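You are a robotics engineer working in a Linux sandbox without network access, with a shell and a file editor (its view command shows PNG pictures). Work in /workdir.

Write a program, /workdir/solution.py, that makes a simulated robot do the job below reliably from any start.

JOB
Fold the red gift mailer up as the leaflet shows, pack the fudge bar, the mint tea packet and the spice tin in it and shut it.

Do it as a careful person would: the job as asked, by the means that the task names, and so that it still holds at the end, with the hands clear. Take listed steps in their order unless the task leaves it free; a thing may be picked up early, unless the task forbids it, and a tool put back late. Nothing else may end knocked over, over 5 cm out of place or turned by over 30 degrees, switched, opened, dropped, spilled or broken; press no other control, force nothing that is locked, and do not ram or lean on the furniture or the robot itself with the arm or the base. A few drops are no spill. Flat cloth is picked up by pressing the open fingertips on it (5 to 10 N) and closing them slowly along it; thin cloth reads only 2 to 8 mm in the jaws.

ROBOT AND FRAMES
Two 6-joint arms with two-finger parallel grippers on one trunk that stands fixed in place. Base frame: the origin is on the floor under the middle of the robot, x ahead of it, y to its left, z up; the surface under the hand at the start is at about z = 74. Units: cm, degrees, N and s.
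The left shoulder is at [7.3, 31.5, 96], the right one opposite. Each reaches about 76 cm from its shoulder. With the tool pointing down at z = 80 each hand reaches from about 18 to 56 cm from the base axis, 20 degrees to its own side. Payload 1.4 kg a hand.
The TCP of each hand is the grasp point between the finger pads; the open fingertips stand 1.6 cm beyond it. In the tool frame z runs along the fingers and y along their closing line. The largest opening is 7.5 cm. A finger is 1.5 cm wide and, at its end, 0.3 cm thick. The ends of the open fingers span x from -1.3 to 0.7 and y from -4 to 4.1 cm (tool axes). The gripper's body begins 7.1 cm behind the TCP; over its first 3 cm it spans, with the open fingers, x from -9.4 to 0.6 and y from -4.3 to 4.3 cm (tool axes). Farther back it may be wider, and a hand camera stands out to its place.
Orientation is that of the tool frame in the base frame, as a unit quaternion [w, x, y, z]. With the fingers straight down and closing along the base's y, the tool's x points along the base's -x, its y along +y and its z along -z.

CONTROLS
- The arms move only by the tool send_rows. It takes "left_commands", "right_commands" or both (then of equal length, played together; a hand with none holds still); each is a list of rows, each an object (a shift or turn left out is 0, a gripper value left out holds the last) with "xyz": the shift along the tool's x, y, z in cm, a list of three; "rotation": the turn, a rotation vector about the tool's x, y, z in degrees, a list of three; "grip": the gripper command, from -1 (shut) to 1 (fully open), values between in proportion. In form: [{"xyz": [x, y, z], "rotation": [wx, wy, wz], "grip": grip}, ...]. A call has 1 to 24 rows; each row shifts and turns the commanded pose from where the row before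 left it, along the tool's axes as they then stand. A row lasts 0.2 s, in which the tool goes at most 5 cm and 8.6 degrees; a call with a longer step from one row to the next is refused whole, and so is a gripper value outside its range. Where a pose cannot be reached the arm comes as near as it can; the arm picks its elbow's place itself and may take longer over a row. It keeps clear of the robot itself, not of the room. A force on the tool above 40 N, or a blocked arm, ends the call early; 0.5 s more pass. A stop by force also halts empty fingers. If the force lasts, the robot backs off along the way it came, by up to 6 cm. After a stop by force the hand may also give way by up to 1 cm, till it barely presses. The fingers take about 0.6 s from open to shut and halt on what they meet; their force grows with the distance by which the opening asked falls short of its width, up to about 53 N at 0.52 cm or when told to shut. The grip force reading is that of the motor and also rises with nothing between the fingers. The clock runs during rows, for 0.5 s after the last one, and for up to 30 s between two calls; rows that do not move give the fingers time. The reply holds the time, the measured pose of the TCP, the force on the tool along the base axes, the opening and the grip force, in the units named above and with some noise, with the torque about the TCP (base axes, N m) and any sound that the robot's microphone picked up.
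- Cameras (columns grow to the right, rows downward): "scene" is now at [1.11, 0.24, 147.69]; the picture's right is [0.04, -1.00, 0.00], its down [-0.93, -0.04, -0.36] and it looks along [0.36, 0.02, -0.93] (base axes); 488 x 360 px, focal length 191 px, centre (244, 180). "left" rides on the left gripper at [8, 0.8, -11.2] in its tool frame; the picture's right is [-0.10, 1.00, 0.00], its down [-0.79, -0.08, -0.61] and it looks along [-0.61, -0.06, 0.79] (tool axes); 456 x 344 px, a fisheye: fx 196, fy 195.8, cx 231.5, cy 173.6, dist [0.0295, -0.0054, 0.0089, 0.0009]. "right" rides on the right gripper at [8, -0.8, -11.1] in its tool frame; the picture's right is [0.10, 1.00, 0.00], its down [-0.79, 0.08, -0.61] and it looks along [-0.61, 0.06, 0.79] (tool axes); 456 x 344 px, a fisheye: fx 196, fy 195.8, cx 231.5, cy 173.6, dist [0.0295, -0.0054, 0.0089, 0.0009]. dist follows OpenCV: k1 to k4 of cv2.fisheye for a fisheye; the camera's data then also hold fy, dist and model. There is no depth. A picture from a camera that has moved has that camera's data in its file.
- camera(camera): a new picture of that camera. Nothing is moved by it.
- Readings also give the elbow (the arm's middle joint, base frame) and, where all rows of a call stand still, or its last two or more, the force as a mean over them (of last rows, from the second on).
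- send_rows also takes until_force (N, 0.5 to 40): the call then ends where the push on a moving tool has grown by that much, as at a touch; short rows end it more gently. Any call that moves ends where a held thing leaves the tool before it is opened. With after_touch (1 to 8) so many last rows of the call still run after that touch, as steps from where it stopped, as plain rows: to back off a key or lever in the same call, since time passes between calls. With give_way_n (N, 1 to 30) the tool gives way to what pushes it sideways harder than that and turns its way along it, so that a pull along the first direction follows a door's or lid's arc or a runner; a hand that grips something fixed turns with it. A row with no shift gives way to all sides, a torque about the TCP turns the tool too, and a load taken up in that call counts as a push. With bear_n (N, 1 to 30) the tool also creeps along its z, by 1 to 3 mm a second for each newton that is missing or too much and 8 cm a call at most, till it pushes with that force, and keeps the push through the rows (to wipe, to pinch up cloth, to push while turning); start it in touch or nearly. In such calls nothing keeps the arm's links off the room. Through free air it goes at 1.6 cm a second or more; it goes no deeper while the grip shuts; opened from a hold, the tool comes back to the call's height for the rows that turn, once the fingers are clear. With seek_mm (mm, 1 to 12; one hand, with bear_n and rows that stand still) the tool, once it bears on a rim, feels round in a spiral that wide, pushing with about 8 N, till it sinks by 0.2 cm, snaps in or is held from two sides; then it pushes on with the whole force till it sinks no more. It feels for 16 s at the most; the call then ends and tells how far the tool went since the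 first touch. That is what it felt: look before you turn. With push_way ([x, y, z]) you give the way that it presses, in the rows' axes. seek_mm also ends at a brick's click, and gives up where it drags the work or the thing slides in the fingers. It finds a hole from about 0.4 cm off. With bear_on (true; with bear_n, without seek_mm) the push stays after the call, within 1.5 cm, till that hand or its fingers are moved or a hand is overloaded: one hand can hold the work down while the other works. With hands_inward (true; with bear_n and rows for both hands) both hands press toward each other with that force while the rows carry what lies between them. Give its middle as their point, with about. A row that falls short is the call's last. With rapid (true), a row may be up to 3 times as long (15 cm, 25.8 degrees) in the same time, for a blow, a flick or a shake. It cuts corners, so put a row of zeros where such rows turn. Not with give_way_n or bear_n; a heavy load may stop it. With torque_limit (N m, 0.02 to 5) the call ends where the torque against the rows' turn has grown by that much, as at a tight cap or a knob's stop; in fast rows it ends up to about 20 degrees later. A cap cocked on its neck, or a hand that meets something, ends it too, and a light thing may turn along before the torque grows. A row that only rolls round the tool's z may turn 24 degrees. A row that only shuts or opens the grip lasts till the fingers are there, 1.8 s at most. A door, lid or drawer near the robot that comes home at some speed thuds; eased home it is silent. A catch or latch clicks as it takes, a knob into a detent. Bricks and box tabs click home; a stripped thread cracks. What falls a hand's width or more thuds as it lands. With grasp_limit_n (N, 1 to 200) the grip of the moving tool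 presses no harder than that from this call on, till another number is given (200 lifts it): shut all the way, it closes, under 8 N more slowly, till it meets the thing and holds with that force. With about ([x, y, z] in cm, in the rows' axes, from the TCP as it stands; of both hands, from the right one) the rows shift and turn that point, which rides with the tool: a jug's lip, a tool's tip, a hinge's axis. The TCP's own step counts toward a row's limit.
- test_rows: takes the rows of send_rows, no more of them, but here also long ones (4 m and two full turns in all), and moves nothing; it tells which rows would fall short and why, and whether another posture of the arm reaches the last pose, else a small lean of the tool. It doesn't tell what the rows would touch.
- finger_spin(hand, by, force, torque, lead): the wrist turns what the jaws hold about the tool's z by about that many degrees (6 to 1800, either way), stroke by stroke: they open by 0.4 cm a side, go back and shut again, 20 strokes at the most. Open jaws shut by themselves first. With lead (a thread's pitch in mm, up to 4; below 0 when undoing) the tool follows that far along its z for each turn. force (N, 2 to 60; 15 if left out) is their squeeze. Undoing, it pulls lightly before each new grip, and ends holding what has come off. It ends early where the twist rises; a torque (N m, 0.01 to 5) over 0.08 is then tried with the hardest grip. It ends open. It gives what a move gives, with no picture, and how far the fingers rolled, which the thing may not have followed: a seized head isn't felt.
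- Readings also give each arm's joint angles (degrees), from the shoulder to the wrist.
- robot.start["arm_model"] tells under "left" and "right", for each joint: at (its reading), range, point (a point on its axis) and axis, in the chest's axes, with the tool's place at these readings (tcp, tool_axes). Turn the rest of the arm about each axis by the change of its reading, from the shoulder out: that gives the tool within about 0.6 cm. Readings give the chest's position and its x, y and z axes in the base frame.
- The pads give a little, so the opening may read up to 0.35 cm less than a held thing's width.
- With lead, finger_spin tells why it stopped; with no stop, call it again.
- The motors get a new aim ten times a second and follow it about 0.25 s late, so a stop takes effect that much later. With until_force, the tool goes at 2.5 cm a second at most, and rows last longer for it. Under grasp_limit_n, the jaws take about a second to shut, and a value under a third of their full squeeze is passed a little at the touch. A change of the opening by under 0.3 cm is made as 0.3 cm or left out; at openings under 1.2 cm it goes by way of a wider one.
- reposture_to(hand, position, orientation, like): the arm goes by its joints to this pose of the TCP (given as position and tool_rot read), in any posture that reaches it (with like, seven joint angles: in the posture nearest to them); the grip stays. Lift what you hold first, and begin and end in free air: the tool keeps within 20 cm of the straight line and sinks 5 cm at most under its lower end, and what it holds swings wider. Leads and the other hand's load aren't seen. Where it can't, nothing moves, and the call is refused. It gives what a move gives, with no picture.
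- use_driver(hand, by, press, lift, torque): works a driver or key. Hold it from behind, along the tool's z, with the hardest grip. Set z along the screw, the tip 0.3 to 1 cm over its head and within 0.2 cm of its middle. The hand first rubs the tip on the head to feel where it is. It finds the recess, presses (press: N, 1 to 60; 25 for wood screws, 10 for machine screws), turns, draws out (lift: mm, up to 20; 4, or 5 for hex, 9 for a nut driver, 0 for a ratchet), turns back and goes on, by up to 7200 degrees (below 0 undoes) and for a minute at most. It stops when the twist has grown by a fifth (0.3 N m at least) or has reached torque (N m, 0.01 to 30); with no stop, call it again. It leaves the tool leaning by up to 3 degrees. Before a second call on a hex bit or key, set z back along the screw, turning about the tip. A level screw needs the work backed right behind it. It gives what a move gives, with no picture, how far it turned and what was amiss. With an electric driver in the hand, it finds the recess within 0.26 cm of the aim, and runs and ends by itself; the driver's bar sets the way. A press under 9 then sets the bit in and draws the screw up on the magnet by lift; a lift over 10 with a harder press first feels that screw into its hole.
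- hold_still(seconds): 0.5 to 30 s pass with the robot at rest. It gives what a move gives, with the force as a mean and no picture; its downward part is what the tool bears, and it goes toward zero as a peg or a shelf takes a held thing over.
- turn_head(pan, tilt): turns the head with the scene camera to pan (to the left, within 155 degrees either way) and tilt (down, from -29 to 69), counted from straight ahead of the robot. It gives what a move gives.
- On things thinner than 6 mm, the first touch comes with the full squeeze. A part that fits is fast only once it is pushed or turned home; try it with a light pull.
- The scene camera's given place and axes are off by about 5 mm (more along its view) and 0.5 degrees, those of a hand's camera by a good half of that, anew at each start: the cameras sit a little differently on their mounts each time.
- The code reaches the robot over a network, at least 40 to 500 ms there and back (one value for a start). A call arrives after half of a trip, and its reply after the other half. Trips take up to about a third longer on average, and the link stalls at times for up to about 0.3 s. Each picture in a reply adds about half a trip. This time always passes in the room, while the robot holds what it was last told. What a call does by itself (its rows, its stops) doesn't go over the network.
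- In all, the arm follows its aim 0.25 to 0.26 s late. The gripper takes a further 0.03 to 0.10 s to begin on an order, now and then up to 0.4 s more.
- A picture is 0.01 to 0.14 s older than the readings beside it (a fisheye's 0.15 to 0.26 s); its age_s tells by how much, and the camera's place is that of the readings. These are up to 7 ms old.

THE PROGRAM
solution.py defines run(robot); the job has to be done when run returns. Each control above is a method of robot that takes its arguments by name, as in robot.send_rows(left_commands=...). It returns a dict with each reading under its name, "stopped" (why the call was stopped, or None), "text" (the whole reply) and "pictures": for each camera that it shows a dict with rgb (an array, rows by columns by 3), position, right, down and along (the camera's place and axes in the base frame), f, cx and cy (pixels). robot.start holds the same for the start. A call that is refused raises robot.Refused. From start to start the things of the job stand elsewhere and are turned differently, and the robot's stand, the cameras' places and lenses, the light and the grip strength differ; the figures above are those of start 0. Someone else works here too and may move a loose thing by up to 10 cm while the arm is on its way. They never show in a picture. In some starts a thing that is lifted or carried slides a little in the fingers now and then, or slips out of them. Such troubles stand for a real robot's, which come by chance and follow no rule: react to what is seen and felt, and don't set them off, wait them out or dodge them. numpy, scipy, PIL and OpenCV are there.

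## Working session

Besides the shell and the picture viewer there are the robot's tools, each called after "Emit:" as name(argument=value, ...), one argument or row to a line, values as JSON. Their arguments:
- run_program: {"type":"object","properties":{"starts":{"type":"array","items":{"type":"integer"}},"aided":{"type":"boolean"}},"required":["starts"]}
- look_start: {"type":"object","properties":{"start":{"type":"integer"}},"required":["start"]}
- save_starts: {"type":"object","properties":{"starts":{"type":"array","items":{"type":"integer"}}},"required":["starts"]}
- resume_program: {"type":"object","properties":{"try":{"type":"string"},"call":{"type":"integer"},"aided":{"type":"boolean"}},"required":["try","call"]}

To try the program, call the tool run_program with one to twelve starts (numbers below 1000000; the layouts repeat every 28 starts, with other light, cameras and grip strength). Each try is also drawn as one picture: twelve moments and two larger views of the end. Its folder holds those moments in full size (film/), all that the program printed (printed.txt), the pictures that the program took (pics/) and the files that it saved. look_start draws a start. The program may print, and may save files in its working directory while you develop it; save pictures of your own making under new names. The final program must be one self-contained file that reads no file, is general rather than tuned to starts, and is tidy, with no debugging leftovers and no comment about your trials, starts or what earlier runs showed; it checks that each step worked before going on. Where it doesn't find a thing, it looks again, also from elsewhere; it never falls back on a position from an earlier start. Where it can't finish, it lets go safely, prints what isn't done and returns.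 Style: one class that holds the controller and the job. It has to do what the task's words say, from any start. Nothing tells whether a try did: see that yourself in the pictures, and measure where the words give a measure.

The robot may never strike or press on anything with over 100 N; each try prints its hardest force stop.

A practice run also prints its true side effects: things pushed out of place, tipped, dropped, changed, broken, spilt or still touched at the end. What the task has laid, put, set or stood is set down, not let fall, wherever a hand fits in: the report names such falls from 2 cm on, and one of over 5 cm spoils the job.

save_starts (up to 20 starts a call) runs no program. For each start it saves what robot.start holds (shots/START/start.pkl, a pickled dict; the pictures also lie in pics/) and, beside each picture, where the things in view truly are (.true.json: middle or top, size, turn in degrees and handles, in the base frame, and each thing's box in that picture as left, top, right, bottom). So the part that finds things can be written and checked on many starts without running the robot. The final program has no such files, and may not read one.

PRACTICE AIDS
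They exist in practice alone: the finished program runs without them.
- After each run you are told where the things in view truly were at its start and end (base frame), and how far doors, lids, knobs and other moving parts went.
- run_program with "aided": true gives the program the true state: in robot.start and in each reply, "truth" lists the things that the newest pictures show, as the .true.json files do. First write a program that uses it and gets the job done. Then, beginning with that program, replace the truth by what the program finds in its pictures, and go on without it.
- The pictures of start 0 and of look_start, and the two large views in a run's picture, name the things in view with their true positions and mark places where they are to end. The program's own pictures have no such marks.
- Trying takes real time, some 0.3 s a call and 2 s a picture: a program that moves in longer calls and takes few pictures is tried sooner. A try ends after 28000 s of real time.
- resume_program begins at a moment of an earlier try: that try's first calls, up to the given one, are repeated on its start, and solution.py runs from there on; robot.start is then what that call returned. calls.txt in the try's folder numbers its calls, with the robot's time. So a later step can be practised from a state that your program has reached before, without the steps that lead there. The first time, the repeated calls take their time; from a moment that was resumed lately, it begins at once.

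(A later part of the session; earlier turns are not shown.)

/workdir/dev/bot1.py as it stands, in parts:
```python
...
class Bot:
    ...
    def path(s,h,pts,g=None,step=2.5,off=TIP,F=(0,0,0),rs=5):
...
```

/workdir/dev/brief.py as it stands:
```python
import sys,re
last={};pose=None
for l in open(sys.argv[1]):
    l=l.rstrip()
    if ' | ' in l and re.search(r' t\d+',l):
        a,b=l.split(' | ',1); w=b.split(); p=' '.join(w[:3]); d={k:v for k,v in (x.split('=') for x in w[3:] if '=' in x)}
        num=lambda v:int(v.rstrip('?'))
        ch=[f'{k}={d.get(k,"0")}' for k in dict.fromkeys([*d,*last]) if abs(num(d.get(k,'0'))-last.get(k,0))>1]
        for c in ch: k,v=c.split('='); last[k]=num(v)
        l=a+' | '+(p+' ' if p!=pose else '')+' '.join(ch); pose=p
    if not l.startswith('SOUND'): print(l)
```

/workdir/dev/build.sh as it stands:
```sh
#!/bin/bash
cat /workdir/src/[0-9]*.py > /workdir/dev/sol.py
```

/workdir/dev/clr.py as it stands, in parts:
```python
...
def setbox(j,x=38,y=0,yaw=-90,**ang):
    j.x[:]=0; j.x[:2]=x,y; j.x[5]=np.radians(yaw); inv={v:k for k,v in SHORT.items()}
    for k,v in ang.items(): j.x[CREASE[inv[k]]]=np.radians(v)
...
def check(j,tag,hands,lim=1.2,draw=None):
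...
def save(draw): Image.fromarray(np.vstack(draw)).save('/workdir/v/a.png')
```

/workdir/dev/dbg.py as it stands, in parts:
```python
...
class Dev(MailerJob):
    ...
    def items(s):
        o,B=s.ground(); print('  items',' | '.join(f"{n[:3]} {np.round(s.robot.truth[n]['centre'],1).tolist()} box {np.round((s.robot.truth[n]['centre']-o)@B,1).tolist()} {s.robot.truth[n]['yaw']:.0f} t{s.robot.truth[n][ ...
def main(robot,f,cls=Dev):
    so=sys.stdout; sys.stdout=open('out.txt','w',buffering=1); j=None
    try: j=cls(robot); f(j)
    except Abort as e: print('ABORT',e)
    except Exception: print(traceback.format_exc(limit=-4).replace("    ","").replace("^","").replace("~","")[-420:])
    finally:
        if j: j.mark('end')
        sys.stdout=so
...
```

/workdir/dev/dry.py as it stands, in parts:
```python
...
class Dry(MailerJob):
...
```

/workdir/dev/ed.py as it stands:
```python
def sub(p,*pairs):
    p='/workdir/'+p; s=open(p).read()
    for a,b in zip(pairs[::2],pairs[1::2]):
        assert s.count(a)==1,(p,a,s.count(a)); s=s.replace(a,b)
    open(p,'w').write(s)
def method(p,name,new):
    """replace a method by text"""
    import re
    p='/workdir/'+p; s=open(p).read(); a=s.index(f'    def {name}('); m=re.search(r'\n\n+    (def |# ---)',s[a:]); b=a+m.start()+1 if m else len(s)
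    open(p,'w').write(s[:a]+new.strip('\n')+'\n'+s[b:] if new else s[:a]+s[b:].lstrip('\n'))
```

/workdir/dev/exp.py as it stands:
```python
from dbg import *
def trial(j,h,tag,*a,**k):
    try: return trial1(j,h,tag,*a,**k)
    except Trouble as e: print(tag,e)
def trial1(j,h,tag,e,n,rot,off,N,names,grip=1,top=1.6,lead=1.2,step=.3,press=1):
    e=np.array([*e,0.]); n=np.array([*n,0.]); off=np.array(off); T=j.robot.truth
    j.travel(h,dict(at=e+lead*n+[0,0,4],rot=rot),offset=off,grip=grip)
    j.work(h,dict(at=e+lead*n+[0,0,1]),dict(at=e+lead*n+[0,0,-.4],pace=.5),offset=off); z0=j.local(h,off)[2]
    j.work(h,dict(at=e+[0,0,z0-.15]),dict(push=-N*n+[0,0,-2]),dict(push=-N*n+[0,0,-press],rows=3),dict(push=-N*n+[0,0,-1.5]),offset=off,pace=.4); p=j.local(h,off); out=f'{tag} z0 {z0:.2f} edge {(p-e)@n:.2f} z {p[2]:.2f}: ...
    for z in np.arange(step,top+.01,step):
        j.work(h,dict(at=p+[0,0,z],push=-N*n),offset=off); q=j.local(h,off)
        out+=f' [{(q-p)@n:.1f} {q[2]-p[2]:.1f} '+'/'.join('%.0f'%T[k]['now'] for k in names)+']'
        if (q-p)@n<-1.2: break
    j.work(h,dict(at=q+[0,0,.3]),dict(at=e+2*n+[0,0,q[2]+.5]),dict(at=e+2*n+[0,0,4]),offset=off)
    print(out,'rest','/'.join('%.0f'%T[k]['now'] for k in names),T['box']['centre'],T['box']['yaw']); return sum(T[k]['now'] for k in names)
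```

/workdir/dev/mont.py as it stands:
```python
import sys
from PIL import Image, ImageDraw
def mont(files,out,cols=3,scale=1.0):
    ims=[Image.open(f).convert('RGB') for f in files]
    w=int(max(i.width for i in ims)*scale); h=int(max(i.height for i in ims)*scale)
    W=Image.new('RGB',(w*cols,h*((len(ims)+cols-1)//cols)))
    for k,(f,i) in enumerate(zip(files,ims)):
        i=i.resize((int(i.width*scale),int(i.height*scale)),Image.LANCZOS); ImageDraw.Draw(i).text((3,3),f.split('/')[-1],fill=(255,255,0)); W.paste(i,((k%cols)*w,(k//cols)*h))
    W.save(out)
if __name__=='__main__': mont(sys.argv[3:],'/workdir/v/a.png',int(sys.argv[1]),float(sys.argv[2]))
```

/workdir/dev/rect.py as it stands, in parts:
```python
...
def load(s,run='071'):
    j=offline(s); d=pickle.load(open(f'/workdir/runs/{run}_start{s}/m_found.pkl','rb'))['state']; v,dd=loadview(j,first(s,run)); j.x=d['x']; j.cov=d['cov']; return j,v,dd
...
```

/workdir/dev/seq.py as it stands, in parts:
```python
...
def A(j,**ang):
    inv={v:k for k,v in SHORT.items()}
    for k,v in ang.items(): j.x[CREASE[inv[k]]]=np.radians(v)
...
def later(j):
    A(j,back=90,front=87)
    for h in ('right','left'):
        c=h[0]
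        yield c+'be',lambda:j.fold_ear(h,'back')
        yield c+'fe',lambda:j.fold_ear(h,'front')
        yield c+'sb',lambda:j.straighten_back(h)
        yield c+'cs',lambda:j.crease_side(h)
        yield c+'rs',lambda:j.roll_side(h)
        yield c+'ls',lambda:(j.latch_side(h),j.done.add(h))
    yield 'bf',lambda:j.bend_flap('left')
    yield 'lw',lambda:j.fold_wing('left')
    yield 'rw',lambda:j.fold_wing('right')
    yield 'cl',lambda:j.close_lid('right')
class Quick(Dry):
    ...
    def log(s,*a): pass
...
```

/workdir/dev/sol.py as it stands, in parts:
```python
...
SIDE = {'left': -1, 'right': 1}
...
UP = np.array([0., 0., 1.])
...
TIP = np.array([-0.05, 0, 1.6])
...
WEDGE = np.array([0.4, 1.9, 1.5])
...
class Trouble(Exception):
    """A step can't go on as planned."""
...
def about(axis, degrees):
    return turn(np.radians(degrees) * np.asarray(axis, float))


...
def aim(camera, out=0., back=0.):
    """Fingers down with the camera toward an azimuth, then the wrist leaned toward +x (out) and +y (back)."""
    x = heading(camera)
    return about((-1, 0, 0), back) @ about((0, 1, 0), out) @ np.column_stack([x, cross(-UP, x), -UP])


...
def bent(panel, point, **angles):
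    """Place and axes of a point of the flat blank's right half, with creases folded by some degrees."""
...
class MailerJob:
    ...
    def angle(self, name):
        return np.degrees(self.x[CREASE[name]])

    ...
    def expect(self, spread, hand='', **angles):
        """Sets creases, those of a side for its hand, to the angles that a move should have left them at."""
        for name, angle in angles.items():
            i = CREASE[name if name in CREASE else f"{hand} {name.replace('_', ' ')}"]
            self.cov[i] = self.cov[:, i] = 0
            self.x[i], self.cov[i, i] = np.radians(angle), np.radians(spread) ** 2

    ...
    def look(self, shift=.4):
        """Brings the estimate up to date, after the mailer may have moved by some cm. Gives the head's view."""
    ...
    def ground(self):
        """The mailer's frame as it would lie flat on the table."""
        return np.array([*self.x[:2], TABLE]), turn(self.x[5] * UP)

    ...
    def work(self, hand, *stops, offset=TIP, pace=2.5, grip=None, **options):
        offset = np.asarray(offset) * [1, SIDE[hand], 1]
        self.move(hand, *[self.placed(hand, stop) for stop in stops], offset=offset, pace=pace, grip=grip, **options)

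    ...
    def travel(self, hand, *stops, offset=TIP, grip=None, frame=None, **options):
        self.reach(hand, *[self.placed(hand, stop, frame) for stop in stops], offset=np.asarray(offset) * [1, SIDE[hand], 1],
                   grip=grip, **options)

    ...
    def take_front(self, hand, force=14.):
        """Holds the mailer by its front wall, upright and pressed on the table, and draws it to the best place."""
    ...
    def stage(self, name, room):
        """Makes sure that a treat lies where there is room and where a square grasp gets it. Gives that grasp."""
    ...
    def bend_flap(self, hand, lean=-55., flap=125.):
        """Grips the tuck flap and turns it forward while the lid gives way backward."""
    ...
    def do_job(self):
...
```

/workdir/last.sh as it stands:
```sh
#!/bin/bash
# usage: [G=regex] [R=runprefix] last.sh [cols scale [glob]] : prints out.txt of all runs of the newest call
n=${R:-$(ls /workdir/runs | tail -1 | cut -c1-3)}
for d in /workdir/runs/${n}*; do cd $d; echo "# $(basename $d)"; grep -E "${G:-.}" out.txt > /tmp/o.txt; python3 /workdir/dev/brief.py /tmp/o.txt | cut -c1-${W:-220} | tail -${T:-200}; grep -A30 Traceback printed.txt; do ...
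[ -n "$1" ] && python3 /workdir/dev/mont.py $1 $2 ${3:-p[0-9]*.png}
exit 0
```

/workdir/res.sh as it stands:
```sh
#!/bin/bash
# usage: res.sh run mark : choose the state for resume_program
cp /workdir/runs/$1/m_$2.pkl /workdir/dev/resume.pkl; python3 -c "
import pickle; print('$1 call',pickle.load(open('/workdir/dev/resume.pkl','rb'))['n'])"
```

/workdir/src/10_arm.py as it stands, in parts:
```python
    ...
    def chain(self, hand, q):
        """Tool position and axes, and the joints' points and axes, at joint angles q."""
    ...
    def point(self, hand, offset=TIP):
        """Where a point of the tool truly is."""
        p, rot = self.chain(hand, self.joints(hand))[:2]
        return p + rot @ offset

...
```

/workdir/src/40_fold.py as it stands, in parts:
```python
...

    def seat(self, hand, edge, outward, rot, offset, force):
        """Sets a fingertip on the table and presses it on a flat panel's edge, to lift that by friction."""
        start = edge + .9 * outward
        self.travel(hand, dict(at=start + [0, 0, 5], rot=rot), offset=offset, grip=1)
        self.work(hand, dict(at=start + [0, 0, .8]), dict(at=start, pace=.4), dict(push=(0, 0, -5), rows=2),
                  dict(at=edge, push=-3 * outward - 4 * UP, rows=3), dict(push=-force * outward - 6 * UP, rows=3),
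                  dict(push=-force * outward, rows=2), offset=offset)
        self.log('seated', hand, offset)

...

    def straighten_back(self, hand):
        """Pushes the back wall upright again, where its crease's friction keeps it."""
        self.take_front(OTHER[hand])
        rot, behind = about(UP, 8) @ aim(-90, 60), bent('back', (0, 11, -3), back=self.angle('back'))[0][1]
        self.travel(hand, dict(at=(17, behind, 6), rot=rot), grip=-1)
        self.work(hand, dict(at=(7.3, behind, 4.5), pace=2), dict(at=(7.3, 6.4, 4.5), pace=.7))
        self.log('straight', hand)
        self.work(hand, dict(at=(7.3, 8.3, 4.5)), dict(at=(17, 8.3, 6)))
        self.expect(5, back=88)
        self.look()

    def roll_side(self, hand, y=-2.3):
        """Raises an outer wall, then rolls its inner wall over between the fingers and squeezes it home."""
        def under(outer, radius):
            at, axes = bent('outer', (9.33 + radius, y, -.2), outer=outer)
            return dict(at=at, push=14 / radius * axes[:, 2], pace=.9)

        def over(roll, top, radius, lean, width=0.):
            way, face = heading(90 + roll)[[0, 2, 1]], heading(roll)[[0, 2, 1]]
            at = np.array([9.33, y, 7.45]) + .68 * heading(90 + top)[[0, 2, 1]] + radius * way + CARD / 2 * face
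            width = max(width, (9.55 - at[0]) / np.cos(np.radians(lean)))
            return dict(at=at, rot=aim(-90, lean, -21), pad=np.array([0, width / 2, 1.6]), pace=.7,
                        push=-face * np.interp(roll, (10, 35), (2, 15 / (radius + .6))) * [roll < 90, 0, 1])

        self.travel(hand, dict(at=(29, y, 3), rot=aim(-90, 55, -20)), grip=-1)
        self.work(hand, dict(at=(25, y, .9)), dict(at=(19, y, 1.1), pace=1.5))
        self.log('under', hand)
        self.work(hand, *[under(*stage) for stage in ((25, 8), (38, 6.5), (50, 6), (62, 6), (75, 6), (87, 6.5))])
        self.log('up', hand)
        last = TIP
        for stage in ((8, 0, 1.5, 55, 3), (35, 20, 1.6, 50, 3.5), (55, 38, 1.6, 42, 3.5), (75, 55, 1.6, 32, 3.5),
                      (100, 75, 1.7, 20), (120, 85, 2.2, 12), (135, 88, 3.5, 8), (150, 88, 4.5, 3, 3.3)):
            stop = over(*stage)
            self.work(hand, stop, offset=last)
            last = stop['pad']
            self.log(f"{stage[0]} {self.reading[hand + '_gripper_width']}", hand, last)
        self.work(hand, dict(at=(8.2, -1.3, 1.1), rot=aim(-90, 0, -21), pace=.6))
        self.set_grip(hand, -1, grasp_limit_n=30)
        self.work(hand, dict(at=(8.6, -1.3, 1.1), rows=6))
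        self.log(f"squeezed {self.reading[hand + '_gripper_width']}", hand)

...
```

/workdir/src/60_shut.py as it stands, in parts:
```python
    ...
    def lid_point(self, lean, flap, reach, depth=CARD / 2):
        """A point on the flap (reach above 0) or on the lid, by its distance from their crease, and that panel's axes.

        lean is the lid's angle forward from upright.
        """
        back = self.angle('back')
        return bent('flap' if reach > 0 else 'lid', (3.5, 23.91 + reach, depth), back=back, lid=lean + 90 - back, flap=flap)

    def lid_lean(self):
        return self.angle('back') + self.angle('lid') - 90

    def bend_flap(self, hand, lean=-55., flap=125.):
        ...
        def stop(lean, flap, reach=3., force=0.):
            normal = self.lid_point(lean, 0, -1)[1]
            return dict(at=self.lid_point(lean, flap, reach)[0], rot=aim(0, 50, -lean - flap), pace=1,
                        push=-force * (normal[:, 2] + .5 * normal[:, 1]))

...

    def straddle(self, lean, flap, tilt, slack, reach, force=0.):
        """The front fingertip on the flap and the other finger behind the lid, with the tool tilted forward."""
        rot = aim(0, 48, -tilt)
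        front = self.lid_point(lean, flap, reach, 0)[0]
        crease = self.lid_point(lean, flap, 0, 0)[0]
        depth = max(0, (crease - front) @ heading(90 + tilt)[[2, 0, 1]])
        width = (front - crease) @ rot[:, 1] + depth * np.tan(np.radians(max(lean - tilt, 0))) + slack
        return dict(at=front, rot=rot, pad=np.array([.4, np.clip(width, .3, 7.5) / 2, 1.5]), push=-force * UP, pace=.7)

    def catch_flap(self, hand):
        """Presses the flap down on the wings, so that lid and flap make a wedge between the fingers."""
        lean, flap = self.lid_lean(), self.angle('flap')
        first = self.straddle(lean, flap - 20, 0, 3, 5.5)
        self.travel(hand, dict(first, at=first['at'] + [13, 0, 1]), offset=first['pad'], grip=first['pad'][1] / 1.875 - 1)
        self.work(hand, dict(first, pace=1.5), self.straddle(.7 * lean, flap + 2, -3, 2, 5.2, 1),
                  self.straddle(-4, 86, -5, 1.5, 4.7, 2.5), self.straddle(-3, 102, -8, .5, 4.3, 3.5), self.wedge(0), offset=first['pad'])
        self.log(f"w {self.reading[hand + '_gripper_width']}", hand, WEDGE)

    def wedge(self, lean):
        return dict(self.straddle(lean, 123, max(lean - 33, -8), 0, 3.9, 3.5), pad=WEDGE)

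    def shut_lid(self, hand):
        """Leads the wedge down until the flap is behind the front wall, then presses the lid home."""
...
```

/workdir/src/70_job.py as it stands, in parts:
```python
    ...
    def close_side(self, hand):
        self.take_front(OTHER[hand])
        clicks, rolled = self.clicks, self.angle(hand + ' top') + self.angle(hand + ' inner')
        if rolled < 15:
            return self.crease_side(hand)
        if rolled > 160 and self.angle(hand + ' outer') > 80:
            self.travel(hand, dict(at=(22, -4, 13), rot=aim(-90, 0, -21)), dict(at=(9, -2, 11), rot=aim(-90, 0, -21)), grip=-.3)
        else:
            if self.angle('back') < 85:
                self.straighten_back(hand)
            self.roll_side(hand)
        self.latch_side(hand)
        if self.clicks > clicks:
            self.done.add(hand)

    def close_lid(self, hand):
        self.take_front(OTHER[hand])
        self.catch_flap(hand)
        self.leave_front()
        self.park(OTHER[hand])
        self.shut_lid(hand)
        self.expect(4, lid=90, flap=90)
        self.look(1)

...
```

```bash
cd /workdir; cat > /tmp/e.py <<'EOF'
import sys; sys.path.insert(0,'/workdir/dev')
from ed import *
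sub('src/40_fold.py','''    def straighten_back(self, hand):''','''    def open_wing(self, hand):
        """Pushes a wing backward, out of the way of the rising side."""
        def stop(angle):
            at, _ = bent('wing', (13, 19, .7), back=self.angle('back'), lid=min(self.angle('lid'), 0), wing=angle)
            return dict(at=at, rot=about(UP, -5) @ aim(-120, 68), pace=1)

        first = stop(max(self.angle(hand + ' wing'), 5) + 25)
        self.travel(hand, dict(first, at=first['at'] + [9, -1, 0]), grip=-1)
        self.work(hand, dict(first, pace=2), stop(0), dict(stop(-28), push=(0, 1, 0)))
        self.log('opened', hand)
        self.work(hand, stop(0), dict(at=first['at'] + [9, 0, 0]))
        self.expect(7, hand, wing=-8)
        self.expect(4, back=self.angle('back') - 3 * (not self.done), lid=self.angle('lid') - 2)
        self.look()

    def straighten_back(self, hand):''',
'''        self.log('up', hand)
        last = TIP
''','''        self.log('up', hand)
        self.check(hand, TIP, 1)
        last = TIP
''',
'''            self.log(f"{stage[0]} {self.reading[hand + '_gripper_width']}", hand, last)
''','''            self.log(f"{stage[0]} {self.reading[hand + '_gripper_width']}", hand, last)
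            self.check(hand, last, 2)
''',
'''    def seat(self, hand''','''    def check(self, hand, offset, most):
        """Raises Trouble if card keeps a finger more than some cm from where it was sent."""
        offset = np.asarray(offset) * [1, SIDE[hand], 1]
        p, rot = self.chain(hand, self.goal[hand])[:2]
        if np.linalg.norm(p + rot @ offset - self.point(hand, offset)) > most:
            raise Trouble(f'the {hand} hand is caught')

    def seat(self, hand''')
sub('src/60_shut.py','''    def straddle(self''','''    def right_lid(self, hand):
        """Pushes the lid forward from behind; its crease's friction keeps it nearly upright."""
        def stop(lean):
            return dict(at=self.lid_point(lean, 0, -4, -.6)[0] + [3, 0, 0], rot=about(UP, -8) @ aim(-90, 60), pace=1)

        first = stop(self.lid_lean() - 14)
        self.travel(hand, dict(first, at=first['at'] + [14, -2, 1]), grip=-1)
        self.work(hand, dict(first, at=first['at'] + [5, 0, 0], pace=2), first, stop(-10), dict(stop(12), push=(0, -1.5, 0)))
        self.log('righted', hand)
        self.work(hand, stop(-18), dict(at=stop(-18)['at'] + [13, -1, 1]))
        self.expect(6, lid=-9)
        self.look()

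    def straddle(self''')
sub('src/70_job.py','''            if self.angle('back') < 85:
''','''            self.open_wing(hand)
            if self.angle('back') < 85:
''','''        self.catch_flap(hand)
''','''        self.right_lid(hand)
        self.catch_flap(hand)
''')
sub('dev/seq.py',"        yield c+'sb'","        yield c+'ow',lambda:j.open_wing(h)\n        yield c+'sb'")
EOF
python3 /tmp/e.py; bash dev/build.sh; cd dev; time python3 seq.py "[(38.5,0,-90),(39.5,1,-89),(40,-1,-91)]"
```

```text
(38.5, 0, -90) bf:X
(39.5, 1, -89) bf:X
(40, -1, -91) bf:X
real	0m8.411s
user	0m8.382s
sys	0m0.100s
```

```bash
cd /workdir/dev; cat > d1.py <<'EOF'
from seq import *
for pose in [(38.5,0,-90),(39.5,1,-89),(40,-1,-91),(37.5,0,-90)]:
  for h in HANDS:
    out=[]
    for lid in (4,0,-4,-8,-14,-20,-27):
        j=Quick(); setbox(j,*pose); A(j,back=89,front=89,lid=lid); j.done={'left','right'}; j.notes={}
        try: j.bend_flap(h); out.append(f'{lid}:ok{j.notes or ""}')
        except Trouble as e: out.append(f'{lid}:{str(e)[-22:]}')
    print(pose,h,out)
EOF
python3 d1.py
```

```text
(38.5, 0, -90) left ['4:ok', '0:ok', '-4:ach [45.0, 20.0, 97.0]', '-8:ach [46.0, 20.0, 97.0]', '-14:ach [48.0, 20.0, 97.0]', '-20:ach [49.0, 20.0, 96.0]', '-27:ach [51.0, 20.0, 96.0]']
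(38.5, 0, -90) right ['4:ok', '0:ok', '-4:ch [45.0, -20.0, 97.0]', '-8:ch [46.0, -20.0, 97.0]', '-14:ch [48.0, -20.0, 97.0]', '-20:ch [49.0, -20.0, 96.0]', '-27:ch [51.0, -20.0, 96.0]']
(39.5, 1, -89) left ['4:ok', '0:ok', '-4:ach [46.0, 22.0, 97.0]', '-8:ach [47.0, 22.0, 97.0]', '-14:ach [49.0, 22.0, 97.0]', '-20:ach [50.0, 22.0, 96.0]', '-27:ach [51.0, 22.0, 96.0]']
(39.5, 1, -89) right ['4:ok', '0:ok', '-4:ch [47.0, -19.0, 97.0]', '-8:ch [48.0, -19.0, 97.0]', '-14:ch [49.0, -19.0, 97.0]', '-20:ch [51.0, -19.0, 96.0]', '-27:ch [52.0, -19.0, 96.0]']
(40, -1, -91) left ['4:ok', '0:ok', '-4:ach [45.0, 20.0, 97.0]', '-8:ach [46.0, 20.0, 97.0]', '-14:ach [48.0, 20.0, 97.0]', '-20:ach [49.0, 20.0, 96.0]', '-27:ach [51.0, 20.0, 96.0]']
(40, -1, -91) right ['4:ok', '0:ok', '-4:ch [45.0, -20.0, 97.0]', '-8:ch [46.0, -20.0, 97.0]', '-14:ch [48.0, -20.0, 97.0]', '-20:ch [49.0, -20.0, 96.0]', '-27:ch [51.0, -20.0, 96.0]']
(37.5, 0, -90) left ['4:ok', '0:ok', "-4:ok{'J4': np.float64(0.6)}", '-8:ach [45.0, 20.0, 97.0]', '-14:ach [47.0, 20.0, 97.0]', '-20:ach [48.0, 20.0, 96.0]', '-27:ach [50.0, 20.0, 96.0]']
(37.5, 0, -90) right ['4:ok', '0:ok', "-4:ok{'J4': np.float64(0.6)}", '-8:ch [45.0, -20.0, 97.0]', '-14:ch [47.0, -20.0, 97.0]', '-20:ch [48.0, -20.0, 96.0]', '-27:ch [50.0, -20.0, 96.0]']
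```

```bash
cd /workdir; python3 - <<'EOF'
import sys; sys.path.insert(0,'/workdir/dev')
from ed import *
sub('src/60_shut.py','rot=aim(0, 50, -lean - flap), pace=1,','rot=aim(0, 50, min(-lean - flap, -5)), pace=1,')
EOF
bash dev/build.sh; cd dev; python3 d1.py; cd ..; cat > solution.py <<'EOF'
import sys; sys.path.insert(0,'/workdir/dev')
from exp import *
def job(j):
    j.trace=('catch_flap',); j.do_job()
def run(robot): main(robot,job)
EOF
./res.sh 084_start0 322
```

```text
(38.5, 0, -90) left ['4:ok', '0:ok', '-4:ok', '-8:ok', '-14:ok', '-20:ok', '-27:ok']
(38.5, 0, -90) right ['4:ok', '0:ok', '-4:ok', '-8:ok', '-14:ok', '-20:ok', '-27:ok']
(39.5, 1, -89) left ['4:ok', '0:ok', '-4:ok', '-8:ok', '-14:ok', '-20:ok', '-27:ok']
(39.5, 1, -89) right ['4:ok', '0:ok', '-4:ok', '-8:ok', '-14:ok', '-20:ok', '-27:ok']
(40, -1, -91) left ['4:ok', '0:ok', '-4:ok', '-8:ok', '-14:ok', '-20:ok', '-27:ok']
(40, -1, -91) right ['4:ok', '0:ok', '-4:ok', '-8:ok', '-14:ok', '-20:ok', '-27:ok']
(37.5, 0, -90) left ['4:ok', '0:ok', '-4:ok', '-8:ok', '-14:ok', '-20:ok', '-27:ok']
(37.5, 0, -90) right ['4:ok', '0:ok', '-4:ok', '-8:ok', '-14:ok', '-20:ok', '-27:ok']
084_start0 call 322
```

Emit:
resume_program(
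  try="084_start0",
  call=322,
  aided=true,
)

```text
start 0: the program ran to its end; ended at 1063 s after 280 calls; force stops 0; side effects: none; picture: runs/087_start0/film.png
truly, at the start (base frame, cm): red gift mailer middle [32.0, 9.2, 74.1], turned -108.0 degrees; fudge bar middle [42.1, 36.6, 74.9], turned 139.0 degrees; red gift mailer inside top [32.4, 9.0, 74.3], turned -108.0 degrees; mint tea packet middle [54.6, 30.0, 74.9], turned -149.0 degrees; spice tin middle [58.2, -20.1, 74.9], turned -178.0 degrees; red gift mailer right outer wall middle [28.0, -3.2, 74.1], turned to -0.0 degrees (shut 90.0, open 0.0); red gift mailer right wall top middle [26.8, -7.0, 74.1], turned to 0.0 degrees (shut 90.0, open 0.0); red gift mailer right inner wall middle [25.6, -10.7, 74.1], turned to 0.0 degrees (shut 90.0, open 0.0); red gift mailer right front ear middle [19.7, 1.0, 74.1], turned to -0.0 degrees (shut 90.0, open 0.0); red gift mailer right back ear middle [37.2, -4.6, 74.1], turned to 0.0 degrees (shut 90.0, open 0.0); red gift mailer front wall middle [23.2, 12.0, 74.1], turned to -0.0 degrees (shut 90.0, open 0.0); red gift mailer back wall middle [40.9, 6.3, 74.1], turned to -0.0 degrees (shut 90.0, open 0.0); red gift mailer right lid wing middle [46.2, -6.9, 74.1], turned to 0.0 degrees (shut 90.0, open 0.0); red gift mailer lid middle [49.6, 3.5, 74.1], turned to -0.0 degrees (shut 90.0, open 0.0); red gift mailer left front ear middle [26.8, 22.9, 74.1], turned to -0.0 degrees (shut 90.0, open 0.0); red gift mailer left outer wall middle [36.0, 21.5, 74.1], turned to -0.0 degrees (shut 90.0, open 0.0)
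truly, at the end (base frame, cm): red gift mailer middle [38.8, -0.3, 74.1], turned -93.0 degrees; fudge bar middle [39.1, 2.9, 75.2], turned 176.0 degrees; red gift mailer inside top [39.2, -0.4, 74.3], turned -93.0 degrees; mint tea packet middle [38.6, -3.0, 75.2], turned 178.0 degrees; spice tin middle [40.1, -0.4, 77.0], turned 157.0 degrees; red gift mailer right wall top middle [38.3, -9.3, 81.5], turned to 80.3 degrees (shut 90.0, open 0.0); red gift mailer right lid wing middle [43.1, -8.6, 87.5], turned to 94.1 degrees (shut 90.0, open 0.0); red gift mailer right outer wall middle [38.3, -9.7, 77.8], turned to 89.7 degrees (shut 90.0, open 0.0); red gift mailer right inner wall middle [38.3, -9.0, 78.0], turned to 99.1 degrees (shut 90.0, open 0.0); red gift mailer left wall top middle [39.2, 8.7, 81.5], turned to 80.4 degrees (shut 90.0, open 0.0); red gift mailer left outer wall middle [39.3, 9.0, 77.8], turned to 89.7 degrees (shut 90.0, open 0.0); red gift mailer left inner wall middle [39.2, 8.3, 78.0], turned to 99.0 degrees (shut 90.0, open 0.0); red gift mailer left lid wing middle [44.0, 7.2, 87.5], turned to 98.4 degrees (shut 90.0, open 0.0)
truly, parts that move: red gift mailer right outer wall turns from 90 (shut) to 0 (open) degrees: -0 at the start, -0 to 89.9 on the way, 89.7 at the end; red gift mailer right wall top turns from 90 (shut) to 0 (open) degrees: 0 at the start, 0 to 80.3 on the way, 80.3 at the end; red gift mailer right inner wall turns from 90 (shut) to 0 (open) degrees: 0 at the start, 0 to 109.3 on the way, 99.1 at the end; red gift mailer right front ear turns from 90 (shut) to 0 (open) degrees: -0 at the start, -0 to 89.5 on the way, 89.5 at the end; red gift mailer right back ear turns from 90 (shut) to 0 (open) degrees: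 0 at the start, 0 to 89.6 on the way, 89.5 at the end; red gift mailer front wall turns from 90 (shut) to 0 (open) degrees: -0 at the start, -0 to 91.1 on the way, 90.8 at the end; red gift mailer back wall turns from 90 (shut) to 0 (open) degrees: -0 at the start, -0 to 91.1 on the way, 91.1 at the end; red gift mailer right lid wing turns from 90 (shut) to 0 (open) degrees: 0 at the start, 0 to 163.2 on the way, 94.1 at the end
```

```bash
cd /workdir; W=150 T=3000 ./last.sh | grep -v '^==\|seen\|gripped\| set d\| held d\|L pack\|L take' | head -150
```

```text
# 087_start0
322 >> the right side is not latched | 39.3,0.5,74.2 -89 t0 front=87 back=89 lbe=-30 lw=8 rfe=90 rbe=90? ro=90 rt=69 ri=109
NOTE 331 heard click, click
331 drawn 24 0.9 d 8.8,-1.3,3.6 at 8.9,-2.0,2.8 F -0,-3,24 | 39.3,0.5,74.1 -89 t0 rt=80 ri=100
339 L latch_side<close_side [] | 39.3,0.5,74.2 -89 t0 
339 >> the left back ear is not in | 
353 front held 0.22 d 3.2,-6.0,4.2 at 3.5,-6.2,3.9 F -0,2,17 | 
359 L lean_back<fold_ear [] | 39.2,0.6,74.2 -89 t0 
362 over d -5.4,3.7,1.5 at -5.4,3.8,1.3 F -4,-5,6 | 39.3,0.5,74.2 -89 t0 lbe=159
368 L fold_ear<step2 [lbe+10] | lbe=94
368 >> the left front ear is not in | 
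371 over d -5.7,-3.4,1.5 at -5.6,-4.0,1.1 F -1,5,-5 | lfe=164
377 L fold_ear<step2 [] | lfe=97
377 >> the left side is not latched | 
379 seated d -24.2,-3.0,-0.0 at -24.2,-3.1,0.1 F -9,-7,4 | 
380 lifted d -21.1,-3.0,6.1 at -21.5,-3.1,6.2 F -4,6,2 | lt=15 li=37
387 L crease_side<close_side [] | lt=2 li=16
387 >> the left side is not latched | lo=6 lt=-13
389 opened d -12.7,7.8,13.4 at -12.7,7.8,13.2 F 1,-9,2 | 39.3,0.5,74.1 -89 t0 back=87 lid=-4 lw=-21 lo=0
394 L open_wing<close_side [] | 39.3,0.5,74.2 -89 t0 lid=-2 lw=-3 lt=2
396 under d -19.0,-2.3,1.1 at -18.9,-2.6,0.9 F -3,2,-3 | lo=7 lt=10 li=29 lid=0
397 up d -10.0,-2.3,6.6 at -9.6,-2.3,6.7 F -3,5,-2 | lo=87 lt=4 li=18
398 8 2.98 d -9.3,-2.3,9.6 at -9.0,-2.4,9.5 F 2,-1,-4 | 
399 35 3.58 d -8.3,-2.3,9.5 at -7.9,-2.7,9.2 F -4,5,-0 | lo=91 lt=16 li=31
400 55 3.58 d -7.7,-2.3,9.0 at -7.5,-2.7,8.8 F -4,1,1 | lt=33 li=34
401 75 3.59 d -7.3,-2.3,8.4 at -7.2,-2.7,7.8 F -2,1,1 | lt=65
402 100 2.74 d -7.0,-2.3,7.5 at -7.1,-2.9,6.8 F -2,-3,5 | lfe=94 lo=87 lt=84 li=39
403 120 2.77 d -6.7,-2.3,6.5 at -6.6,-2.9,6.0 F -4,-4,3 | lfe=91 lbe=91 lo=89 lt=98 li=37
404 135 3.5 d -6.1,-2.3,5.1 at -5.9,-2.7,4.9 F -4,-5,4 | li=41
405 150 3.32 d -6.3,-2.3,3.7 at -6.0,-2.5,3.7 F -4,-4,3 | li=52
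408 squeezed 0.86 d -8.6,-1.3,1.1 at -8.7,-1.3,1.1 F 5,5,-2 | 39.4,0.5,74.2 -89 t0 lt=70 li=110
NOTE 416 heard click, click
416 drawn 24 0.91 d -8.8,-1.3,3.6 at -9.0,-1.7,3.3 F 0,-1,20 | 39.4,0.5,74.1 -89 t0 back=89 lt=80 li=100
424 L latch_side<close_side [] | 39.4,0.5,74.2 -89 t0 lfe=89
424 >> the tuck flap is not bent | 
427 flap held 0.23 d -3.5,6.2,21.4 at -3.3,6.1,21.0 F -2,-2,2 | 39.4,0.5,74.1 -89 t0 lid=-2 flap=8
428 bent d -3.5,11.9,14.8 at -3.4,12.1,14.8 F -0,1,6 | back=87 lid=-49 flap=124
436 L bend_flap<step2 [flap+5] | 39.4,0.5,74.2 -89 t0 back=89 lid=-27 flap=72
440 >> the fudge bar is not packed | 39.4,0.5,74.1 -89 t0 back=86 lid=-19
459 laid d -2.8,0.5,0.6 at -2.6,0.5,0.7 F -1,-2,6 | 
463 >> the mint tea packet is not packed | 
482 laid d 2.9,0.5,0.6 at 3.0,0.5,0.7 F 1,-0,7 | 
486 >> the spice tin is not packed | 
505 laid d 0.0,0.5,2.4 at -0.1,0.5,2.8 F -0,-1,6 | 
509 >> the left wing is not folded | 
519 front held 0.23 d 3.3,-6.0,4.2 at 3.5,-6.0,4.0 F 2,-0,16 | 
522 over d -3.5,8.1,13.2 at -3.3,8.2,12.9 F -3,-5,4 | lid=-36 lw=167
528 L fold_wing<step2 [lid+9 lw+7] | lid=-27 lw=99
528 >> the right wing is not folded | 
542 front held 0.23 d -3.4,-6.2,4.2 at -3.2,-5.9,3.6 F -2,-1,18 | 
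545 over d 3.5,8.1,13.2 at 3.6,8.3,13.3 F 4,-4,4 | lid=-36 rw=162
551 L fold_wing<step2 [lid+8] | lid=-27 rw=96
551 >> the lid is not shut | 
NOTE 553 the left forearm leant on something, up to 5 N
553 righted d 6.5,5.0,14.4 at 7.7,7.7,13.3 F 0,15,-6 | 39.6,-0.1,74.1 -93 t0 back=91 lid=-17
NOTE 554 the left forearm leant on something, up to 5 N
558 L right_lid<close_lid [lid+6] | 39.8,-0.1,74.1 -92 t0 lid=-21
560  . -0.0,-0.0,-0.0 d 3.5,6.4,22.5 at 3.5,6.3,22.8 F 4,-8,-3 | ro=95 rt=86
561  . -0.0,-0.0,-1.0 d 3.5,3.7,20.8 at 3.7,4.0,20.5 F -3,9,2 | lid=-17 flap=83
562  . -0.0,-0.0,-2.5 d 3.5,1.7,19.2 at 3.8,1.9,18.8 F -1,9,2 | lid=-15 flap=102 rt=88
563  . -0.0,-0.0,-3.5 d 3.5,1.8,17.9 at 3.1,2.8,18.6 F 1,-2,5 | lid=-13 flap=100
564  . -0.0,-0.0,-3.5 d 3.5,2.2,16.4 at 2.4,4.1,18.2 F -0,3,10 | lid=-15 flap=105 ro=97
564 w 3.85 d 3.5,2.2,16.4 at 2.4,4.1,18.2 F -0,3,10 | 
569 w 3.85 d 3.5,0.7,15.7 at 2.5,3.3,18.2 F -1,7,8 | lid=-11 flap=103 ro=90 rt=80
569 TROUBLE the lid does not follow | 
571 L insist<insist [lid+4] | 39.5,-0.3,74.1 -94 t0 lid=-24 flap=72? rw=94
571 >> the lid is not shut | 
582 front held 0.22 d -3.4,-6.1,4.2 at -3.2,-6.0,3.5 F -1,0,11 | 
NOTE 584 the left forearm leant on something, up to 6 N
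584 righted d 6.5,4.8,14.4 at 7.5,7.8,13.4 F 1,15,-5 | 38.7,-0.4,74.2 -93 t0 lid=-16
NOTE 585 the left forearm leant on something, up to 6 N
589 L right_lid<close_lid [lid+6] | 38.9,-0.2,74.1 -92 t0 lid=-20
591  . -0.0,-0.0,-0.0 d 3.5,6.4,22.5 at 3.4,6.4,22.5 F 4,-8,-2 | 
592  . -0.0,-0.0,-1.0 d 3.5,3.7,20.8 at 3.7,4.0,20.5 F -1,8,1 | lid=-17 flap=82
593  . -0.0,-0.0,-2.5 d 3.5,1.7,19.2 at 3.8,1.8,18.8 F -1,7,2 | lid=-15 flap=101
594  . -0.0,-0.0,-3.5 d 3.5,1.8,17.9 at 3.1,2.7,18.7 F 1,1,7 | lid=-12 flap=99
595  . -0.0,-0.0,-3.5 d 3.5,2.2,16.4 at 2.3,4.1,18.2 F -1,3,9 | lid=-15 flap=105
595 w 3.83 d 3.5,2.2,16.4 at 2.3,4.1,18.2 F -1,3,9 | 
600 w 3.83 d 3.5,0.7,15.7 at 2.4,3.4,18.2 F -0,8,8 | lid=-11
600 TROUBLE the lid does not follow | 
602 L insist<insist [] | 38.8,-0.3,74.1 -93 t0 back=89 lid=-20 flap=72?
602 >> the lid is not shut | 
ABORT the lid is not shut
```

```bash
cd /workdir; ls runs/087_start0 runs/087_start0/film | tr '\n' ' '; sed -n '/^ *55[0-8]/p' runs/087_start0/calls.txt | cut -c1-200; grep -n "NOTE\|STOP" runs/087_start0/out.txt; cat runs/087_start0/printed.txt | head; cat dev/dry.py | head -80
```

```text
runs/087_start0: calls.txt film film.png l339.pkl l347.pkl l353.pkl l359.pkl l368.pkl l377.pkl l387.pkl l394.pkl l424.pkl l436.pkl l457.pkl l463.pkl l480.pkl l486.pkl l503.pkl l509.pkl l513.pkl l519.pkl l528.pkl l536.pkl l542.pkl l551.pkl l558.pkl l571.pkl l575.pkl l582.pkl l589.pkl l602.pkl m_322.pkl m_339.pkl m_368.pkl m_377.pkl m_387.pkl m_424.pkl m_440.pkl m_463.pkl m_486.pkl m_509.pkl m_528.pkl m_551.pkl m_571.pkl m_602.pkl m_end.pkl out.txt p442_scene.pkl p442_scene.png p446_left.pkl p446_left.png p449_left.pkl p449_left.png p465_scene.pkl p465_scene.png p469_left.pkl p469_left.png p472_left.pkl p472_left.png p488_scene.pkl p488_scene.png p492_right.pkl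 p492_right.png p495_right.pkl p495_right.png pics printed.txt solution.py  runs/087_start0/film: 00_566s.png 01_610s.png 02_662s.png 03_730s.png 04_779s.png 05_817s.png 06_857s.png 07_898s.png 08_942s.png 09_983s.png 10_1024s.png 11_1063s.png 550 971.5 s camera
551 971.8 s camera
552 974.1 s send_rows
553 978.4 s send_rows
554 981.2 s send_rows
555 982.4 s hold_still
556 982.5 s camera
557 982.8 s camera
558 983.1 s camera
3:NOTE 331 heard click, click
41:NOTE 416 heard click, click
90:NOTE 553 the left forearm leant on something, up to 5 N 
92:NOTE 554 the left forearm leant on something, up to 5 N 
108:NOTE 584 the left forearm leant on something, up to 6 N 
110:NOTE 585 the left forearm leant on something, up to 6 N 
# dry run: ideal arms, reports clearances for each play() call
from clr import *
class Dry(MailerJob):
    def __init__(s,start=12):
        class R: pass
        r=R(); r.start=pickle.load(open(f'/workdir/shots/{start}/start.pkl','rb')); s.ready=False; MailerJob.__init__(s,r); s.ready=True
        s.width={h:7.5 for h in HANDS}; s.cq=dict(s.goal); s.tag=''; s.D=[]; s.quiet=True; s.state=None; s.ignore=()
        s.park(*HANDS); s.quiet=False
    def joints(s,h): return s.goal[h] if s.ready else MailerJob.joints(s,h)
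    def read_joints(s,h): return s.goal[h] if s.ready else MailerJob.read_joints(s,h)
    def look(s,*a,**k): pass
    def wait(s,t): pass
    def log(s,tag='',*a):
        if not s.quiet: print('  --',tag)
    def send(s,poses,**k):
        for h,r in poses[-1].items():
            if r[2] is not None: s.width[h]=3.75*(r[2]+1)
    def snap(s,tag=''): s.D.append(picture(s,{h:hand_parts(s,h,s.goal[h],s.width[h]) for h in HANDS},tag))
    def play(s,routes,**k):
        n=max(len(r) for r in routes.values()); worst={}
        def note(kind,P,Q,lim,i):
            for a,A in P.items():
                for b,B in Q.items():
                    if np.any(A.min(0)-B.max(0)>lim) or np.any(B.min(0)-A.max(0)>lim): continue
                    d=gjk(A,B); key=f'{kind}{a}/{SHORT.get(b,b)}'
                    if d<lim:
                        w=worst.setdefault(key,[d,i,i]); w[0]=min(w[0],d); w[2]=i
        for i in range(n):
            for h,rows in routes.items():
                q,g,F,off=rows[min(i,len(rows)-1)]; p,R=s.command(h,q,F,off); s.cq[h],miss=s.solve(h,p,R,q)
                if g is not None: s.width[h]=3.75*(g+1)
                L=s.arms[h]['limits']; m=np.degrees(np.minimum(s.cq[h]-L[:,0],L[:,1]-s.cq[h]))
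                if m.min()<3: w=worst.setdefault(f'{h[0]}:limit J{m.argmin()+1}',[m.min(),i,i]); w[2]=i
                dev=np.linalg.norm(p-s.chain(h,q)[0])
                if dev>13.2: w=worst.setdefault(f'{h[0]}:deviation',[dev,i,i]); w[2]=i
            if s.quiet or (i%2 and i<n-1): continue
            if s.state: s.state(i/(max(n-1,1)))
            A={h:hand_parts(s,h,s.goal[h],s.width[h]) for h in HANDS}; C={h:hand_parts(s,h,s.cq[h],s.width[h]) for h in HANDS}
            note('LR ',A['left'],A['right'],1.5,i); note('CMD ',C['left'],C['right'],3,i); P=panels(s)
            for h in routes:
                if h in s.pinned and len(routes)>1: continue
                note(h[0]+':',{k:v for k,v in A[h].items() if k[0]!='f' or k=='fore'},{**P,**TAB},1,i); note(h[0]+':cmd ',C[h],{'plat':TAB['plat']},3.5,i)
                note(h[0]+':',{k:v for k,v in A[h].items() if k in('f+','f-')},{k:v for k,v in P.items() if SHORT[k] not in s.ignore and (v[:,2].max()>TABLE+.5)},.5,i)
        if not s.quiet: print(f"{'+'.join(h[0] for h in routes)} {n}:",'; '.join(f'{k} {d:.1f}@{a}-{b}' for k,(d,a,b) in sorted(worst.items(),key=lambda t:t[1][0])[:7]))
```

```bash
cd /workdir/dev; cat > d1.py <<'EOF'
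from seq import *
j=Dry(); setbox(j,39.6,0,-90); A(j,back=89,front=89,lid=-27,flap=72,lw=98,rw=96,lo=90,lt=80,li=100,ro=90,rt=80,ri=100,lfe=90,rfe=90,lbe=90,rbe=90); j.done={'left','right'}
j.take_front('left'); j.right_lid('right')
for h in HANDS: print(h,np.degrees(j.goal[h]).round(0), (j.chain(h,j.goal[h])[2]-j.ground()[0])@j.ground()[1])
d=pickle.load(open('/workdir/runs/087_start0/l558.pkl','rb'))
ims=[v['rgb'][:344,:456] for v in d['views']]
for v in d['views'][:1]:
    for h,(q,w) in v['arms'].items(): print(h,np.degrees(q).round(0),w)
Image.fromarray(np.hstack(ims)).save('/tmp/a.png')
EOF
python3 d1.py; python3 -c "
from PIL import Image
a=Image.open('/workdir/runs/087_start0/film/10_1024s.png'); print(a.size)"
```

```text
l 13: 
l 12: 
l 2: l:f-/front 0.0@0-1; l:f+/front 0.0@0-1
l 3: l:f-/front 0.0@0-2; l:f+/front 0.0@0-2
  -- front held 7.5
r 9: 
r+l 17: r:f+/lid 0.0@10-12; r:f+/rw 0.0@10-16; r:f-/lid 0.0@10-14; r:f-/rw 0.0@10-16
  -- righted
r+l 10: r:f-/lid 0.0@2-2; r:f+/rw 0.0@0-4; r:f-/rw 0.0@0-4; r:f+/lid 0.0@2-4
left [ 35.  24. 125.   8.  59. -48.] [[-30.01 -32.53  17.91]
 [-28.86 -30.89  22.  ]
 [-22.71 -22.09  46.12]
 [-12.63  -7.66  28.06]
 [ -8.91  -2.33  22.75]
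 [ -8.82  -5.41  18.45]]
right [-8. 42. 86. 52. 30.  1.] [[ 29.99 -32.53  17.91]
 [ 30.26 -30.55  22.  ]
 [ 32.63 -13.11  41.67]
 [ 35.73   9.7   31.35]
 [ 36.27  13.67  23.98]
 [ 32.71  10.18  22.18]]
left [ 34.  27. 122.  11.  59. -51.] 0.22
right [-8. 43. 83. 52. 30.  1.] 0.0
(640, 400)
```

View /workdir/runs/087_start0/film/10_1024s.png

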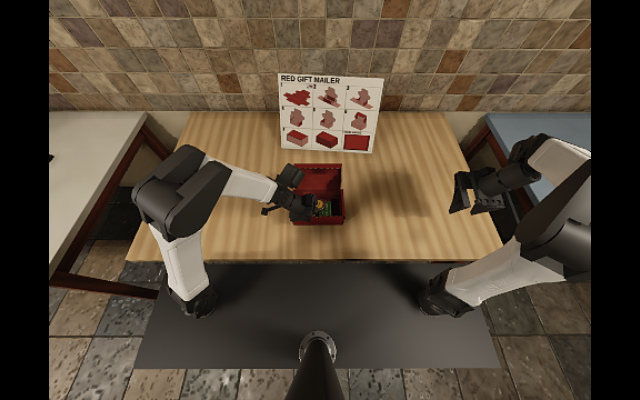

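View /tmp/a.png

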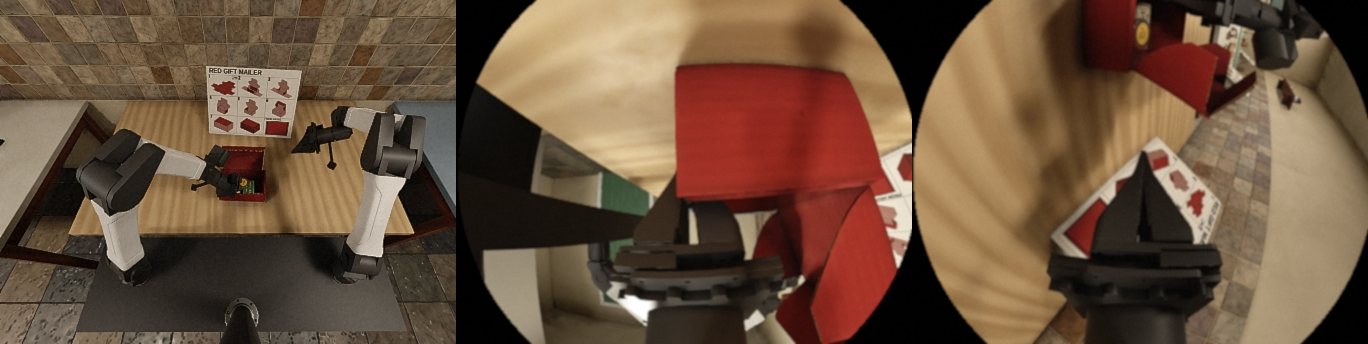

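```bash
cd /workdir; cat > /tmp/e.py <<'EOF'
import sys,re; sys.path.insert(0,'/workdir/dev')
from ed import *
s=open('src/60_shut.py').read()
a=s.index('    def right_lid'); b=s.index('    def straddle')
open('src/60_shut.py','w').write(s[:a]+s[b:])
sub('src/70_job.py','        self.right_lid(hand)\n','')
method('src/60_shut.py','catch_flap','''    def catch_flap(self, hand):
        """Presses the flap down with one finger, then closes the other on the lid: the two make a wedge in the jaws."""
        lean, flap = self.lid_lean(), self.angle('flap')
        first, low = self.straddle(lean, flap - 20, 0, 3, 5.5), max(.6 * lean, -15)
        self.travel(hand, dict(first, at=first['at'] + [13, 0, 1]), offset=first['pad'], grip=first['pad'][1] / 1.875 - 1)
        last = self.straddle(low + 2, 122, -5, 3, 4.4, 3.5)
        self.work(hand, dict(first, pace=1.5), self.straddle(.7 * lean, flap + 2, -3, 3, 5.2, 1),
                  self.straddle(low, 100, -4, 3, 4.9, 2.5), last, offset=first['pad'])
        self.check(hand, last['pad'], 1.5)
        self.work(hand, self.wedge(-3), offset=last['pad'])
        self.log(f"w {self.reading[hand + '_gripper_width']}", hand, WEDGE)
        self.check(hand, WEDGE, 1.7)
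''')
EOF
python3 /tmp/e.py; bash dev/build.sh; cd dev; cat > d1.py <<'EOF'
from seq import *
for pose in [(38.5,0,-90),(39.5,1,-89),(40.5,-1,-92),(40.5,1,-88)]:
    out=[]
    for lid in (-15,-22,-28,-33):
        j=Quick(); setbox(j,*pose); A(j,back=89,front=89,lid=lid,flap=72); j.done={'left','right'}; j.notes={}
        try: j.take_front('left'); j.catch_flap('right'); out.append(f'{lid}:ok{j.notes or ""}')
        except Trouble as e: out.append(f'{lid}:{str(e)[-22:]}')
    print(pose,out)
EOF
python3 d1.py; cd ..; ./res.sh 087_start0 551
```

```text
(38.5, 0, -90) ['-15:ok', '-22:ok', '-28:ok', '-33:ok']
(39.5, 1, -89) ['-15:ok', '-22:ok', '-28:ok', "-33:ok{'J4': np.float64(0.9)}"]
(40.5, -1, -92) ['-15:ok', '-22:ok', '-28:ok', '-33:ok']
(40.5, 1, -88) ['-15:ok', '-22:ok', '-28:ok', '-33:ok']
087_start0 call 551
```

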